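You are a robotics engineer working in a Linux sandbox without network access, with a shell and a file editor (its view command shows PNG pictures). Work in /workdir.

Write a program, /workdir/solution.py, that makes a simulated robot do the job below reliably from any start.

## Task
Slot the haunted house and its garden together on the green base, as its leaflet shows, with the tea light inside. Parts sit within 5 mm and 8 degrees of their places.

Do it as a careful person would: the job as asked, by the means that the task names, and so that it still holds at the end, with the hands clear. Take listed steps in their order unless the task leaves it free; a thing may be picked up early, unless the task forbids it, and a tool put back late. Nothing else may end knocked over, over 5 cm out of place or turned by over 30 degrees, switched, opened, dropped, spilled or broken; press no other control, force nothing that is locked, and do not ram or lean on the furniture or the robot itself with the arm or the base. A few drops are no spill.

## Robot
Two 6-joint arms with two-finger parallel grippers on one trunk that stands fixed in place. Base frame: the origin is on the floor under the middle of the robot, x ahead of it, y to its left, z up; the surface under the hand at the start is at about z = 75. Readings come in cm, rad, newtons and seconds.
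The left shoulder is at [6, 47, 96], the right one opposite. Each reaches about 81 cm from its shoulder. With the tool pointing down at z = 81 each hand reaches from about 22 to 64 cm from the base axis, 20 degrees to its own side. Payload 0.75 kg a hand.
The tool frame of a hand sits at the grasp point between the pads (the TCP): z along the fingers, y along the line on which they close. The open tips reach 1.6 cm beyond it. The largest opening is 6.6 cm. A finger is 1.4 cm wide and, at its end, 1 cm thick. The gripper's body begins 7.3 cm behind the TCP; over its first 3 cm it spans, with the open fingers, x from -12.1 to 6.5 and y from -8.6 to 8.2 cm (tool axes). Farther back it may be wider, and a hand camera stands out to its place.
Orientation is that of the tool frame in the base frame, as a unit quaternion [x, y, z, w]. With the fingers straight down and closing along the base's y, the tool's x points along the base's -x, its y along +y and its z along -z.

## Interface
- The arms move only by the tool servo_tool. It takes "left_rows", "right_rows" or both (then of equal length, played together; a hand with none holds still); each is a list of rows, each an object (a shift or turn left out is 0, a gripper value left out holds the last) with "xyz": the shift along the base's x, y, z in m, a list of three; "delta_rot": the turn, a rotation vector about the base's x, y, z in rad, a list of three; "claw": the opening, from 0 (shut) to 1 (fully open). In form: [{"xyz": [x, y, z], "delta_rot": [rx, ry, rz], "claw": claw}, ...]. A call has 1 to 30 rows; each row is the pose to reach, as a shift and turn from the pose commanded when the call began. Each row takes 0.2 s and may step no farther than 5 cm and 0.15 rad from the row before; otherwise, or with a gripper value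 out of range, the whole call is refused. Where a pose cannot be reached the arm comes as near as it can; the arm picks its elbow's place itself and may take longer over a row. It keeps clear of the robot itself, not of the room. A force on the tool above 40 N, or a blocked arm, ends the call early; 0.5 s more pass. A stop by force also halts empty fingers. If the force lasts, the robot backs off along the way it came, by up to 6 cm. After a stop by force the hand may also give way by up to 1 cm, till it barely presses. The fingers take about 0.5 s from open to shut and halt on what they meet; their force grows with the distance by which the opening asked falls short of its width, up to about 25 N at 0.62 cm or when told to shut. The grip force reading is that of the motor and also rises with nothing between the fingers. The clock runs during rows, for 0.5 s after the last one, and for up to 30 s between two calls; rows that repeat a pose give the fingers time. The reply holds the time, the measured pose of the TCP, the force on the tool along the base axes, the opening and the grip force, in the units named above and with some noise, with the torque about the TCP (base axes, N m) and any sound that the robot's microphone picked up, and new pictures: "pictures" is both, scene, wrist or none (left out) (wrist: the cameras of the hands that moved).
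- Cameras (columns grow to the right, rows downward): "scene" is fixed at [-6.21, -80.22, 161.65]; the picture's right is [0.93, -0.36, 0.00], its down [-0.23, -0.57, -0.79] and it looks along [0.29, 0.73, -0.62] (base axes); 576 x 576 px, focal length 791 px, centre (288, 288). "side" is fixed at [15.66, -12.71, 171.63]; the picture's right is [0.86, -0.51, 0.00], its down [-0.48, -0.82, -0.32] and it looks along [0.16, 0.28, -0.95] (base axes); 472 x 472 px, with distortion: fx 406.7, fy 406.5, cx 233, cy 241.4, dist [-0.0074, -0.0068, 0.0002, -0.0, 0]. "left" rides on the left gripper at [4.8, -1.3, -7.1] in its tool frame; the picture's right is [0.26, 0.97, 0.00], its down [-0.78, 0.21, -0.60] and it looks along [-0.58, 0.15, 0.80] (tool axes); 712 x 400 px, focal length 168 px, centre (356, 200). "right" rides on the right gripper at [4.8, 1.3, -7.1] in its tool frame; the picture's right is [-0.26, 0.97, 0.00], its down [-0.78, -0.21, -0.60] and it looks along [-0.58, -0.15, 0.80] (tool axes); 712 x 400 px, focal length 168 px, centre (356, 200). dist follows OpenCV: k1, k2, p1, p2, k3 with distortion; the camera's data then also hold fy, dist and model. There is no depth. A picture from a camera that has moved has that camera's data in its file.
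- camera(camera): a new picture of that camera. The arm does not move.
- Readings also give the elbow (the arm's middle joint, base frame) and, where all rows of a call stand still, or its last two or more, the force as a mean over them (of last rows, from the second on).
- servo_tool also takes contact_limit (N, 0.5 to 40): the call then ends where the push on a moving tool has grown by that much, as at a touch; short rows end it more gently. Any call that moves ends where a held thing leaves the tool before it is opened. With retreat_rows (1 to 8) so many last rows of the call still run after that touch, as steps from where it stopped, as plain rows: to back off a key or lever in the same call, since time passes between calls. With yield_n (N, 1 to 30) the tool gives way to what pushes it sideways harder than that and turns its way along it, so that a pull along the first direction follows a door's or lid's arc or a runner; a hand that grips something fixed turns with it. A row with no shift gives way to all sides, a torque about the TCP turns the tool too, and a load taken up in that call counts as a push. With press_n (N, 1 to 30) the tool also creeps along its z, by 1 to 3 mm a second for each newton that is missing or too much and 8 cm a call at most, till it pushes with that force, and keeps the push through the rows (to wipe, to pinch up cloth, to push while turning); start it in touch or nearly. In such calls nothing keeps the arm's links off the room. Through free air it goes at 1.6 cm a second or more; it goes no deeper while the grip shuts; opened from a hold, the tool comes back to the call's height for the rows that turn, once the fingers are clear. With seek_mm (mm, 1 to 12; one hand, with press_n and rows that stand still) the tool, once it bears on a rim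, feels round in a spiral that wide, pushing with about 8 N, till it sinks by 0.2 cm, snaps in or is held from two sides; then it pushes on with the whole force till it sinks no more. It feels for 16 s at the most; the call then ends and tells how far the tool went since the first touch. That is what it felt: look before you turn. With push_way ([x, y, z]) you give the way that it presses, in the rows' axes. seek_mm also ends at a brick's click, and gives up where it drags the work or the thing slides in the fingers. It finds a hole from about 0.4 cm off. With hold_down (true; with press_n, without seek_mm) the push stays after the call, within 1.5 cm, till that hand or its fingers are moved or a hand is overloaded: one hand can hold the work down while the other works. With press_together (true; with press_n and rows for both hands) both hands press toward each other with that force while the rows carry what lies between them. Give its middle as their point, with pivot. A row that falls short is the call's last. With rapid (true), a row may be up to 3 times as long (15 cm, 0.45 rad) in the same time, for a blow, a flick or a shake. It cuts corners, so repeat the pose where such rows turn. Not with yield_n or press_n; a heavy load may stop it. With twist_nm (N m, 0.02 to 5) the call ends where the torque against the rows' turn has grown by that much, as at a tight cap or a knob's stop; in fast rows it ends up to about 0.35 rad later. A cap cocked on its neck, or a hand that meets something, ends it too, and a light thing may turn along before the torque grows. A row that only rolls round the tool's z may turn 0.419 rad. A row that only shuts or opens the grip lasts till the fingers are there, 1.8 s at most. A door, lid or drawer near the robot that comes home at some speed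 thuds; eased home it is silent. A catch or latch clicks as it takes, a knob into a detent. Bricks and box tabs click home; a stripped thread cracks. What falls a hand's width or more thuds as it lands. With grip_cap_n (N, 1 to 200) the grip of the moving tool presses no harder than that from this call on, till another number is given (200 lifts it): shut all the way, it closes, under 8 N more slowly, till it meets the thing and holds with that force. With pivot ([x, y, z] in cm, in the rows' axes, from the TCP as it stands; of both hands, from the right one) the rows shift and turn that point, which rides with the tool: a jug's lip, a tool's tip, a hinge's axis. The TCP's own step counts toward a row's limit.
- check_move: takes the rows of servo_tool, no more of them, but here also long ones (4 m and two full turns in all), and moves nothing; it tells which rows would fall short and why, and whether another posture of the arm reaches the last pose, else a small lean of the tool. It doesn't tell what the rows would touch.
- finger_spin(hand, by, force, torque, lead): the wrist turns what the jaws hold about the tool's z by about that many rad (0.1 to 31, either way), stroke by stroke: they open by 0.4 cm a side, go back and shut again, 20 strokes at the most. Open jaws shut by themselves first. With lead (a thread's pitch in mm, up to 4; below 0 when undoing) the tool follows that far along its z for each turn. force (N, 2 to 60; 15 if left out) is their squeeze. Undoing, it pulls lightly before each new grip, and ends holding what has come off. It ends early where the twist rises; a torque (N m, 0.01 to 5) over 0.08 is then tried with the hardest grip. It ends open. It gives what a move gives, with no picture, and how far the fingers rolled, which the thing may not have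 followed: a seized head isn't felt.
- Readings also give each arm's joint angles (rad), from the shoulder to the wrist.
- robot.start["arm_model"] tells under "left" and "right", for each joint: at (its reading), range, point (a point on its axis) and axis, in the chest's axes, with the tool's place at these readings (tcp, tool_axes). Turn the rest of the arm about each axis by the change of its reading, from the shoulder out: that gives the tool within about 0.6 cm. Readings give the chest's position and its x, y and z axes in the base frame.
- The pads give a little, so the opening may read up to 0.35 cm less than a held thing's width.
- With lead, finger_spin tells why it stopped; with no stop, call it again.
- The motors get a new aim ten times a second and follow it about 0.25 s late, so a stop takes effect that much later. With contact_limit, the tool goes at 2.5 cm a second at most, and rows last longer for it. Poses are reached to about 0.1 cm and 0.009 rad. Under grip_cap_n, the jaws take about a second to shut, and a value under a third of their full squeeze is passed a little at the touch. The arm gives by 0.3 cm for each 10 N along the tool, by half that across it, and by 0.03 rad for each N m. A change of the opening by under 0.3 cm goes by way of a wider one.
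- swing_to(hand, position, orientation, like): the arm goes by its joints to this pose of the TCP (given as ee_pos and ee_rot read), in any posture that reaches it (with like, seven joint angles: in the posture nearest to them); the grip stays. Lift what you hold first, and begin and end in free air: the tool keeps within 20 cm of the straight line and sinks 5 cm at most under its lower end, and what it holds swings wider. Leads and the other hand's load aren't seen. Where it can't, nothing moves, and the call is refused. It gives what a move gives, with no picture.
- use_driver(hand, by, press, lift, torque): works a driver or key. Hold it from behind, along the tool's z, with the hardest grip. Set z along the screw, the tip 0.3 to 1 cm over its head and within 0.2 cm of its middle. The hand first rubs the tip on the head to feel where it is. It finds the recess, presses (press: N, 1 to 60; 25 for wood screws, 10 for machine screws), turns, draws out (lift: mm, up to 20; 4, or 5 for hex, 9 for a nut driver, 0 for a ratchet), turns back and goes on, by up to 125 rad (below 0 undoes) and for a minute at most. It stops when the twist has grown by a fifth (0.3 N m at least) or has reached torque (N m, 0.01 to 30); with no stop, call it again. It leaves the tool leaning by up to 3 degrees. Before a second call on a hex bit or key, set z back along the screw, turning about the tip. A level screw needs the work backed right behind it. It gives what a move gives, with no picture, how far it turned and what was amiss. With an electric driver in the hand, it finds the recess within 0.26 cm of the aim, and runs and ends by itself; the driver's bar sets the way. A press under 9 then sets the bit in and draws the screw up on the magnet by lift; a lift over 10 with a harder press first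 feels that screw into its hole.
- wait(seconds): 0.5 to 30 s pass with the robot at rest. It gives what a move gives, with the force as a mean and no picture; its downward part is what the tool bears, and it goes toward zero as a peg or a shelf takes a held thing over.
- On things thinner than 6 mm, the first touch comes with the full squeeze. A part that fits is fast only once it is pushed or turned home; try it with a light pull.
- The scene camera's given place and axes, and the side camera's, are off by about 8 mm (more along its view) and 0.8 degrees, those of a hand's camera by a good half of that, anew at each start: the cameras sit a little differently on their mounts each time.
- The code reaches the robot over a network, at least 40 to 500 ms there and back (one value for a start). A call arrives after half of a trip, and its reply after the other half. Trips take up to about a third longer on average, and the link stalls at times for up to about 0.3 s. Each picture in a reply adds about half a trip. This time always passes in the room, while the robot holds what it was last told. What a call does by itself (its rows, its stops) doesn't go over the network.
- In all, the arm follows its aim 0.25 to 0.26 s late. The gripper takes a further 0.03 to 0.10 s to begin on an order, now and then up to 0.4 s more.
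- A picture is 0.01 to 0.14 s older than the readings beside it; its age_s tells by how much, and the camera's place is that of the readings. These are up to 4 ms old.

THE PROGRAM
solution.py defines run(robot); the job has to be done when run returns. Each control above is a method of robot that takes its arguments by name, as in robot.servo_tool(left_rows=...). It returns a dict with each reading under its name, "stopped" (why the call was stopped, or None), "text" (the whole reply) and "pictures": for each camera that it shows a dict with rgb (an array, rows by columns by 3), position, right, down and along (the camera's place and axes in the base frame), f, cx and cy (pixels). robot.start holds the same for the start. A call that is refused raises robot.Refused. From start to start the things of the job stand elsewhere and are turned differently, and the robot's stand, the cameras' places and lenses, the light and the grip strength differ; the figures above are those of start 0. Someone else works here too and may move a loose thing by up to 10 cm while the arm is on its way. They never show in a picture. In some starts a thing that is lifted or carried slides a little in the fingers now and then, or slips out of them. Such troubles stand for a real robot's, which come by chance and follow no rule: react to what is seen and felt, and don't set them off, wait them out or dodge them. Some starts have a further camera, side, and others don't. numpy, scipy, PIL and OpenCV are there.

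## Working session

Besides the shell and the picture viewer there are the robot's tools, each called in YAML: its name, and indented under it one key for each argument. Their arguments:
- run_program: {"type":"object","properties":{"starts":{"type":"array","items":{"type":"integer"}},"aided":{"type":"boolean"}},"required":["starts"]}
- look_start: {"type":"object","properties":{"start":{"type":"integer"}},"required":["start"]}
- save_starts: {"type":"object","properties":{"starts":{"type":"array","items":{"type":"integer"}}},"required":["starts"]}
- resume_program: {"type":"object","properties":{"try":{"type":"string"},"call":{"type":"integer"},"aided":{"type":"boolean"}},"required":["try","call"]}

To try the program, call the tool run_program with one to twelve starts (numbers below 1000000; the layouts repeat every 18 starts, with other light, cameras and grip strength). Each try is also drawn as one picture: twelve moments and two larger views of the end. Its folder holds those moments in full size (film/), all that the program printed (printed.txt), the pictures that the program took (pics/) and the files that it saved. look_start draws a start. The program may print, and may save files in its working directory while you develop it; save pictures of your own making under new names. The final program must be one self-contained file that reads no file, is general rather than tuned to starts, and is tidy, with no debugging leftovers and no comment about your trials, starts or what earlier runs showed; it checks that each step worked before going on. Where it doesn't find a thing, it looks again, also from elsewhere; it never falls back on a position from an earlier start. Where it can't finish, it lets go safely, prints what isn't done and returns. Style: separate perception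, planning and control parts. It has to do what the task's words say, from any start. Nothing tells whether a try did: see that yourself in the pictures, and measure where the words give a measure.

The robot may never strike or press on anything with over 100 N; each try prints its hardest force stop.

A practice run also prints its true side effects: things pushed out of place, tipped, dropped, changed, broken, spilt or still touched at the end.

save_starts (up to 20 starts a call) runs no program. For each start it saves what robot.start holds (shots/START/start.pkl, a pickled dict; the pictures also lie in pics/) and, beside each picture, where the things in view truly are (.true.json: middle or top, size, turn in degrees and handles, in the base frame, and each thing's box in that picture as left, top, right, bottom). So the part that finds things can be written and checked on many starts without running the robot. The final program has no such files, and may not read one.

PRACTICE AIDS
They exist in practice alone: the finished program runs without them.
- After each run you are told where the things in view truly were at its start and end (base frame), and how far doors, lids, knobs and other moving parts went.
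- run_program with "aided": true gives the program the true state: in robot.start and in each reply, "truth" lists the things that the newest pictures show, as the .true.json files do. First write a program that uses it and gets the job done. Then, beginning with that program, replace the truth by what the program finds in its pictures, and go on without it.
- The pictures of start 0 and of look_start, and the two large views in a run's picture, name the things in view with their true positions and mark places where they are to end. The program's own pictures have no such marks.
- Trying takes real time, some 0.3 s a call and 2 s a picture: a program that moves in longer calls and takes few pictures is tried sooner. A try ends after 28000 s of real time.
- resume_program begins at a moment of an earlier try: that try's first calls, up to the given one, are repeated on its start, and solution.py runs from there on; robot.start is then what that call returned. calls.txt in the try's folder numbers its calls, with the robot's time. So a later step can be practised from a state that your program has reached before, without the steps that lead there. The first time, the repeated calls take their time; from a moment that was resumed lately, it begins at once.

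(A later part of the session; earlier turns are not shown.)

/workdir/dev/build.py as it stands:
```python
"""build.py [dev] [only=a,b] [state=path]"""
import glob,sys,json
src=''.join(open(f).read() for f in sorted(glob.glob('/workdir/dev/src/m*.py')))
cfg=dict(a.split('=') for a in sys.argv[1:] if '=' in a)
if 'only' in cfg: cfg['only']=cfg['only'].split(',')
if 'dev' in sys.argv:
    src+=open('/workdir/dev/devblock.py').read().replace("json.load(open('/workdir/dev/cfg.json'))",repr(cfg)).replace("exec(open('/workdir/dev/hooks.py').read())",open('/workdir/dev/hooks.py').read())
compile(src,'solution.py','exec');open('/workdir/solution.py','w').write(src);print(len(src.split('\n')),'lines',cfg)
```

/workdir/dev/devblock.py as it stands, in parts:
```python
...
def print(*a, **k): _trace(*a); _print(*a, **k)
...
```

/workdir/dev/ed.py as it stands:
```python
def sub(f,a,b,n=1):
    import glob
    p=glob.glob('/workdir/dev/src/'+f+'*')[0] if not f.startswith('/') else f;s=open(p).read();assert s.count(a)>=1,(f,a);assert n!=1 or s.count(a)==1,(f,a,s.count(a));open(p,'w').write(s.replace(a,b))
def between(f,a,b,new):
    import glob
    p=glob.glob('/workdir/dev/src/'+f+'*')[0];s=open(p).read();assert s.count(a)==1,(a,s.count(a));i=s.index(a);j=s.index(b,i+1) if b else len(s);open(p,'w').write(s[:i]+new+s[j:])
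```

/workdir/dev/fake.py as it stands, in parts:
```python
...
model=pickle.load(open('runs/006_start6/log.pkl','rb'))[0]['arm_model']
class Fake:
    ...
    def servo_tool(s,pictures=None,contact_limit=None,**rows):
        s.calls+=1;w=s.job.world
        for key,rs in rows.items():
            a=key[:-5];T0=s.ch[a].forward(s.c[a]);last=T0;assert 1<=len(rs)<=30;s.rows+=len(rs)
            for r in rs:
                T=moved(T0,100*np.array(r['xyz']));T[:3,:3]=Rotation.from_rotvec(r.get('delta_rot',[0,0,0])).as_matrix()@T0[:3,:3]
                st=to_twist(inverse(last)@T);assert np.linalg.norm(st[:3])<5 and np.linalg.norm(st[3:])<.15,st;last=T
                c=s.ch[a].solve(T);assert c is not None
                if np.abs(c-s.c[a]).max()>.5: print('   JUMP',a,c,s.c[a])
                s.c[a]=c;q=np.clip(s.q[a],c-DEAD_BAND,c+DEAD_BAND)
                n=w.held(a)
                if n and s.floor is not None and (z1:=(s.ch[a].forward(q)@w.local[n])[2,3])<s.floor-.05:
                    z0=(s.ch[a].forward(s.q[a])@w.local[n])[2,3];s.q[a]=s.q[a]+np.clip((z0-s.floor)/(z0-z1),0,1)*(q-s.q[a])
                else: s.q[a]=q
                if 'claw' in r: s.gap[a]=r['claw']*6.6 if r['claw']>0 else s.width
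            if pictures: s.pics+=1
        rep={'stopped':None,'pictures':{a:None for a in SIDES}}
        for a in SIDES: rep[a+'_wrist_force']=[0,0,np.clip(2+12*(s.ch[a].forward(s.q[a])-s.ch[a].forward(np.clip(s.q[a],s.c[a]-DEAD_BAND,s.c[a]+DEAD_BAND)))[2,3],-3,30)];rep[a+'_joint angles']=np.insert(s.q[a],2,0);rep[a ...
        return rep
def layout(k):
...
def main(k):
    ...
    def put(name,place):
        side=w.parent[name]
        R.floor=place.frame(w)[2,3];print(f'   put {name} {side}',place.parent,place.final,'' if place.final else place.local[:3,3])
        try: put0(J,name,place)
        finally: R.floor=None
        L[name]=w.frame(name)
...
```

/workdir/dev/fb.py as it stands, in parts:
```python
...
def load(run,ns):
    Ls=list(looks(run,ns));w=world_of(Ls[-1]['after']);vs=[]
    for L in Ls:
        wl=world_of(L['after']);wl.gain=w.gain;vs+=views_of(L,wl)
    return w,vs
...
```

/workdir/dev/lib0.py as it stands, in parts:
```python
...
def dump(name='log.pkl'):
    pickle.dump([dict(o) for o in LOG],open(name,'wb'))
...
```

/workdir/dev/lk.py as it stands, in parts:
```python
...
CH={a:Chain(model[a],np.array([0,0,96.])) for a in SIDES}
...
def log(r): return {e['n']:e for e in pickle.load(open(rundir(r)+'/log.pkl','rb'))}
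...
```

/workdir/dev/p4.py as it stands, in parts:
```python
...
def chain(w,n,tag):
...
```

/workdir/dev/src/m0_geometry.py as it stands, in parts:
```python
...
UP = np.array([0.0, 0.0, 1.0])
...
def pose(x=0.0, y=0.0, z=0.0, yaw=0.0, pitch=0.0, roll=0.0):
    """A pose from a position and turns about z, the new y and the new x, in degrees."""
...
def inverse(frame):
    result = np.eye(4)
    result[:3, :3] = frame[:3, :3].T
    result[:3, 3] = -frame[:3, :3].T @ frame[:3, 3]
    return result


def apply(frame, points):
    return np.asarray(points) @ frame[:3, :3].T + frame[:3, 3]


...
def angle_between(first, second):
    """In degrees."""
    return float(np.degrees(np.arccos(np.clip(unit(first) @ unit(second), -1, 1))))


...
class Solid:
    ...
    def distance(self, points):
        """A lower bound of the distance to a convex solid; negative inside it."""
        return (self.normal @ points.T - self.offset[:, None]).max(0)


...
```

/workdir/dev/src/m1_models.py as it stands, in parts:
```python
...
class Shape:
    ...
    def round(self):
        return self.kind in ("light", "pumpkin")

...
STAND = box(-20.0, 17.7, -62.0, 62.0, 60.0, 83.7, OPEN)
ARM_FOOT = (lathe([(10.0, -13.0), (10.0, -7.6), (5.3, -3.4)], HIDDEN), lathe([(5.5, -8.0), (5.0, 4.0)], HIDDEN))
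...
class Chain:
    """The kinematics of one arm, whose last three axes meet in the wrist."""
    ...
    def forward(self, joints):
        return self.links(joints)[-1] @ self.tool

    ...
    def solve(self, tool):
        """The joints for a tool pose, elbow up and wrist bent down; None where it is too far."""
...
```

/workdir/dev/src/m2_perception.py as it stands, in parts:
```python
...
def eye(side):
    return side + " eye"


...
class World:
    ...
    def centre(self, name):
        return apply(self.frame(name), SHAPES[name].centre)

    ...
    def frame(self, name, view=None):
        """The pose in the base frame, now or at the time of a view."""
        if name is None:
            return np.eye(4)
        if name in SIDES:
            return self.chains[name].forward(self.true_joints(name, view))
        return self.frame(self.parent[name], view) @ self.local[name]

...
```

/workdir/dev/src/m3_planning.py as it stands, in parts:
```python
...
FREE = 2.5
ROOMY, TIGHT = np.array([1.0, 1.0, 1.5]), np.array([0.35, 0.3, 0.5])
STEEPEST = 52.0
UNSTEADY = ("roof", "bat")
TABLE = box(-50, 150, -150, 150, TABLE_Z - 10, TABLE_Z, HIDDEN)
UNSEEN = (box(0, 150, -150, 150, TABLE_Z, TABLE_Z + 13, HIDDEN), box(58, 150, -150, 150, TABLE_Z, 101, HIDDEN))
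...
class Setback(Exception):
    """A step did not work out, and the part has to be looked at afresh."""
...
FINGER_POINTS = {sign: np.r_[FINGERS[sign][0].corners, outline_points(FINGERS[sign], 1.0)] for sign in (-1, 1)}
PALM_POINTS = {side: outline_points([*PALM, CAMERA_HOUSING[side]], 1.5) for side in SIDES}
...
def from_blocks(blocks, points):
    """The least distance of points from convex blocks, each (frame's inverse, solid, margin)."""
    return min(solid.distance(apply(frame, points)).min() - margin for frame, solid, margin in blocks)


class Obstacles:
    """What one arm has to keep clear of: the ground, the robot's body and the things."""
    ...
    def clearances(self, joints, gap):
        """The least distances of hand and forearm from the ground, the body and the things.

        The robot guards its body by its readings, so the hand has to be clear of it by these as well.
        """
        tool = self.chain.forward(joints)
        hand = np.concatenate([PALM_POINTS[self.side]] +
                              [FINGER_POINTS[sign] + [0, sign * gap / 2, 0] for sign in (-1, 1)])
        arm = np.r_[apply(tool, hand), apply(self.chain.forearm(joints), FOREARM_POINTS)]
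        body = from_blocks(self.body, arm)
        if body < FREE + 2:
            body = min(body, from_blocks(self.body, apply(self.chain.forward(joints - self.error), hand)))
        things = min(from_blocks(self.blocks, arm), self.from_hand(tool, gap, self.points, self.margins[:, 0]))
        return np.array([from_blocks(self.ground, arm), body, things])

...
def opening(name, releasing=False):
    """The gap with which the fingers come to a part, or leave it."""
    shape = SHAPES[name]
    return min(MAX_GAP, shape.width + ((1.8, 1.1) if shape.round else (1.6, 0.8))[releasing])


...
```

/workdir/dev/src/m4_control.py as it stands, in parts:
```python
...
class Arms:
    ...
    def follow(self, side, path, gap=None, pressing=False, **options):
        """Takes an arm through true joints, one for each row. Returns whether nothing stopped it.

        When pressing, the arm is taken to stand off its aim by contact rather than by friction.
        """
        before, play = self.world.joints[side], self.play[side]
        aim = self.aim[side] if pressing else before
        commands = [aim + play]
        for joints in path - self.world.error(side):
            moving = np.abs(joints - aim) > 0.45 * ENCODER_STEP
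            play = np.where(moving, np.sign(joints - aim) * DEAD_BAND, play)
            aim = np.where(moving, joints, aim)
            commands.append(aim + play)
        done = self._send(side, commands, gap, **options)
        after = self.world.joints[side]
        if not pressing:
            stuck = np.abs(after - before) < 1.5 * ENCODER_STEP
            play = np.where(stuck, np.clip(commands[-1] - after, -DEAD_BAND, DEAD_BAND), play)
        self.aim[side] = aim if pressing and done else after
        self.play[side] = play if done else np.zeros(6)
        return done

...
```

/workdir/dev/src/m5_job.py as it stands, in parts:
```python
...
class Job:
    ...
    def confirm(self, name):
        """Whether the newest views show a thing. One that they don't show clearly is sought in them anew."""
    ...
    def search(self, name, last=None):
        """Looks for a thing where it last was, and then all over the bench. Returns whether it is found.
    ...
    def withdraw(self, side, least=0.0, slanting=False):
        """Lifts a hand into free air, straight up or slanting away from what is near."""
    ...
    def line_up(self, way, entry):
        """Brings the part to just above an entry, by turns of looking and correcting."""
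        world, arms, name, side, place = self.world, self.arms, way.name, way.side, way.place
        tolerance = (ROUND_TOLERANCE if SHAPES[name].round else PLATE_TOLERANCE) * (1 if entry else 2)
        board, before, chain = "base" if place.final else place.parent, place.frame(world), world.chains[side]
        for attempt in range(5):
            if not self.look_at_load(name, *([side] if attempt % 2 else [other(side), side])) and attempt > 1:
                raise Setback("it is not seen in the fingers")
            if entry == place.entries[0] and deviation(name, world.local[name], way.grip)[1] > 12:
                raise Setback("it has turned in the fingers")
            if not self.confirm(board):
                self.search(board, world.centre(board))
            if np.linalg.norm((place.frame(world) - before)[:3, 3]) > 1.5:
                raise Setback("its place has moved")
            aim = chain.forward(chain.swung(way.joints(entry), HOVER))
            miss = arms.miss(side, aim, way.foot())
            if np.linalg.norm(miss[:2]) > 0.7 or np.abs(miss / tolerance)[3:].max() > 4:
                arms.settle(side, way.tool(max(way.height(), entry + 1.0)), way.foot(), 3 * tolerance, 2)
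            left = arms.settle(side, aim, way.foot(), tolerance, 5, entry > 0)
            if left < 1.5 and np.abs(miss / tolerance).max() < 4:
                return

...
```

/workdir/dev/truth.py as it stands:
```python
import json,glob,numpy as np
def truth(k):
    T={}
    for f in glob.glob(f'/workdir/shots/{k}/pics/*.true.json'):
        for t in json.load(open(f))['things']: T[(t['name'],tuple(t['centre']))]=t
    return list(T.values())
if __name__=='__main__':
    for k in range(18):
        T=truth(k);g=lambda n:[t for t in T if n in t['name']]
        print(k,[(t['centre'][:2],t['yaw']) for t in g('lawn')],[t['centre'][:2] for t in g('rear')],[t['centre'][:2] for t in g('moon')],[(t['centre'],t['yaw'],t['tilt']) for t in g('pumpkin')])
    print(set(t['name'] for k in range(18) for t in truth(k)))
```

```bash
cd /workdir; grep -c "search ('base\|search ('garden\|search ('wall" runs/01[34]*/printed.txt | tr '\n' ' '; cat > /tmp/a.py <<'E'
import sys;sys.path.insert(0,'dev')
from lk import *
for run,a,b,side in (('14.28',616,624,'right'),('14.28',659,666,'right'),('14.33',496,502,'left')):
    L=log(run)
    for n in range(a,b):
        r=L[n];rows=r['args'].get(side+'_rows',[{}])
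        q=np.array(r[side+'_joint angles'])[Chain.JOINTS]
        hand=np.concatenate([PALM_POINTS[side]]+[FINGER_POINTS[s] for s in (-1,1)])
        T=CH[side].forward(q)
        body=[(np.eye(4), STAND, 0.0)]+[(pose(*-c.shoulder), s, 0.0) for c in CH.values() for s in ARM_FOOT]
        P=apply(T,hand);d=STAND.distance(P)
        print(n,len(rows),np.round(100*np.array(rows[-1].get('xyz',[0,0,0])),2),T[:3,3],r[side+'_wrist_force'],'clear %.2f'%from_blocks(body,P),hand[d.argmin()],P[d.argmin()],'SHORT' if 'short' in r['text'] else '')
    print()
E
python3 /tmp/a.py
```

```text
runs/013_start18/printed.txt:0 runs/013_start21/printed.txt:0 runs/013_start23/printed.txt:0 runs/013_start25/printed.txt:0 runs/013_start29/printed.txt:0 runs/013_start34/printed.txt:0 runs/014_start20/printed.txt:0 runs/014_start22/printed.txt:0 runs/014_start26/printed.txt:0 runs/014_start27/printed.txt:0 runs/014_start28/printed.txt:0 runs/014_start30/printed.txt:0 runs/014_start31/printed.txt:0 runs/014_start32/printed.txt:0 runs/014_start33/printed.txt:0 runs/014_start35/printed.txt:0 runs/014_start37/printed.txt:0 runs/014_start42/printed.txt:0 616 1 [0 0 0] [26.84  8.   79.62] [-0.8, -1.8, -1.3] clear 0.01 [ 6.5 -0.2 -6.9] [17.71  8.19 82.17] 
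617 1 [-0.12 -0.65 -2.26] [26.88  8.09 79.59] [0.6, 1.0, 2.0] clear 0.04 [ 6.5 -0.2 -6.9] [17.74  8.19 82.11] 
618 1 [-0.04 -0.22 -0.73] [26.87  7.97 79.31] [-0.4, -3.0, 1.2] clear 0.03 [ 6.5 -0.2 -6.9] [17.73  8.1  81.83] SHORT
619 1 [-0.03 -0.13 -0.44] [26.87  7.97 79.31] [-0.1, -2.0, 2.9] clear 0.03 [ 6.5 -0.2 -6.9] [17.73  8.1  81.83] SHORT
620 3 [-0.02 -0.04 -1.17] [26.87  7.97 79.31] [-0.2, -1.3, 0.8] clear 0.03 [ 6.5 -0.2 -6.9] [17.73  8.1  81.83] SHORT
621 1 [0 0 0] [26.86  7.93 79.19] [0.2, -2.7, 2.0] clear 0.02 [ 6.5 -0.2 -6.9] [17.72  8.07 81.72] 
622 1 [0.29 0.2  1.9 ] [26.88  7.61 79.33] [0.3, -1.3, -1.4] clear 0.04 [ 6.5 -0.2 -6.9] [17.74  7.83 81.85] 
623 2 [0.04 0.32 1.62] [26.85  7.99 80.75] [0.2, -0.1, -2.8] clear 0.02 [ 6.5 -0.2 -6.9] [17.72  8.12 83.3 ] 

659 1 [-0.16  0.05  0.09] [26.93  7.73 79.8 ] [1.6, 5.4, -3.3] clear 0.31 [ 6.5 -0.2 -6.9] [18.01  7.56 83.02] 
660 1 [-0.14 -0.62 -2.26] [26.82  7.62 79.35] [-0.8, -3.1, 1.4] clear 0.23 [ 6.5 -0.2 -6.9] [17.93  7.45 82.63] 
661 3 [-0.01 -0.33 -1.47] [26.78  7.52 78.43] [-0.5, -2.0, 2.5] clear 0.18 [ 6.5 -0.2 -6.9] [17.88  7.34 81.72] SHORT
662 3 [-0.01 -0.03 -0.91] [26.78  7.52 78.43] [-0.1, -1.7, 1.4] clear 0.18 [ 6.5 -0.2 -6.9] [17.88  7.34 81.72] SHORT
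663 1 [0 0 0] [26.78  7.52 78.43] [-0.1, -1.3, 1.1] clear 0.18 [ 6.5 -0.2 -6.9] [17.88  7.34 81.72] 
664 1 [0.03 0.3  2.05] [26.83  7.4  78.72] [1.1, 7.1, -4.1] clear 0.23 [ 6.5 -0.2 -6.9] [17.93  7.28 81.99] 
665 2 [0 0 0] [26.82  7.3  78.77] [0.6, 4.1, -2.6] clear 0.22 [ 6.5 -0.2 -6.9] [17.92  7.16 82.04] 

496 1 [0 0 0] [27.32 16.92 79.91] [1.2, -2.9, -3.4] clear 0.60 [ 6.5 -3.2 -6.9] [18.3  14.13 83.2 ] 
497 1 [-0.32  0.74 -1.73] [27.12 17.24 79.22] [1.1, -2.1, 1.5] clear 0.42 [ 6.5 -3.2 -6.9] [18.12 14.42 82.56] 
498 3 [-0.05  0.05 -0.89] [27.11 17.2  79.15] [0.7, -1.0, 3.1] clear 0.40 [ 6.5 -3.2 -6.9] [18.1  14.42 82.49] SHORT
499 1 [0 0 0] [27.11 17.2  79.15] [-0.7, -1.0, 3.4] clear 0.40 [ 6.5 -3.2 -6.9] [18.1  14.42 82.49] 
500 1 [ 0.13 -0.51  1.38] [26.99 17.5  79.32] [0.3, -0.2, -3.2] clear 0.32 [ 6.5 -3.2 -6.9] [18.02 14.62 82.69] 
501 3 [ 0.19 -0.37  1.64] [27.19 17.22 81.05] [-0.2, 0.4, -3.0] clear 0.56 [ 6.5  -0.89 -6.9 ] [18.24 16.69 84.26] 
```

```bash
cd /workdir; cat > /tmp/e3.py <<'E'
import sys;sys.path.insert(0,'dev')
from ed import *
sub('m3','''        The robot guards its body by its readings, so the hand has to be clear of it by these as well.
''','''        The robot guards its body by the commanded pose, so the hand has to be clear of it in that too.
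''')
sub('m3','''            body = min(body, from_blocks(self.body, apply(self.chain.forward(joints - self.error), hand)))
''','''            commanded = self.chain.forward(joints - self.error + PRESSING_LEAD)
            body = min(body, from_blocks(self.body, apply(commanded, hand)) - 0.15)
''')
sub('m3','''STEEPEST = 52.0
''','''STEEPEST = 52.0
PRESSING_LEAD = np.array([0, 0.024, 0, 0, 0, 0])
''')
sub('m4','''        self.aim[side] = aim if pressing and done else after
''','''        self.aim[side] = aim if pressing and done and "short by" not in self.reply["text"] else after
''')
sub('m5','''            if not self.confirm(board):
                self.search(board, world.centre(board))
            if np.linalg.norm((place.frame(world) - before)[:3, 3]) > 1.5:
''','''            if not self.confirm(board):
                self.withdraw(side)
                self.search(board, world.centre(board))
                raise Setback("its place was not seen")
            if np.linalg.norm((place.frame(world) - before)[:3, 3]) > 1.5:
''')
sub('/workdir/dev/fake.py',"rep={'stopped':None,","rep={'stopped':None,'text':'',")
E
python3 /tmp/e3.py; python3 dev/build.py dev; (python3 dev/fake.py 0 1 2 3 4 5 6 7 8 > /tmp/fa.txt 2>&1 &  python3 dev/fake.py 9 10 11 12 13 14 15 16 17 > /tmp/fb.txt 2>&1; wait); cat /tmp/fa.txt /tmp/fb.txt | grep -v "^   \(take\|put\)\| True cpu"; cat /tmp/fa.txt /tmp/fb.txt | grep -c "put.*False"
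```

```text
2590 lines {}
Still running in the background as job /tmp/bash_jobs.1000/a23720d93065 (pid 6329).
```

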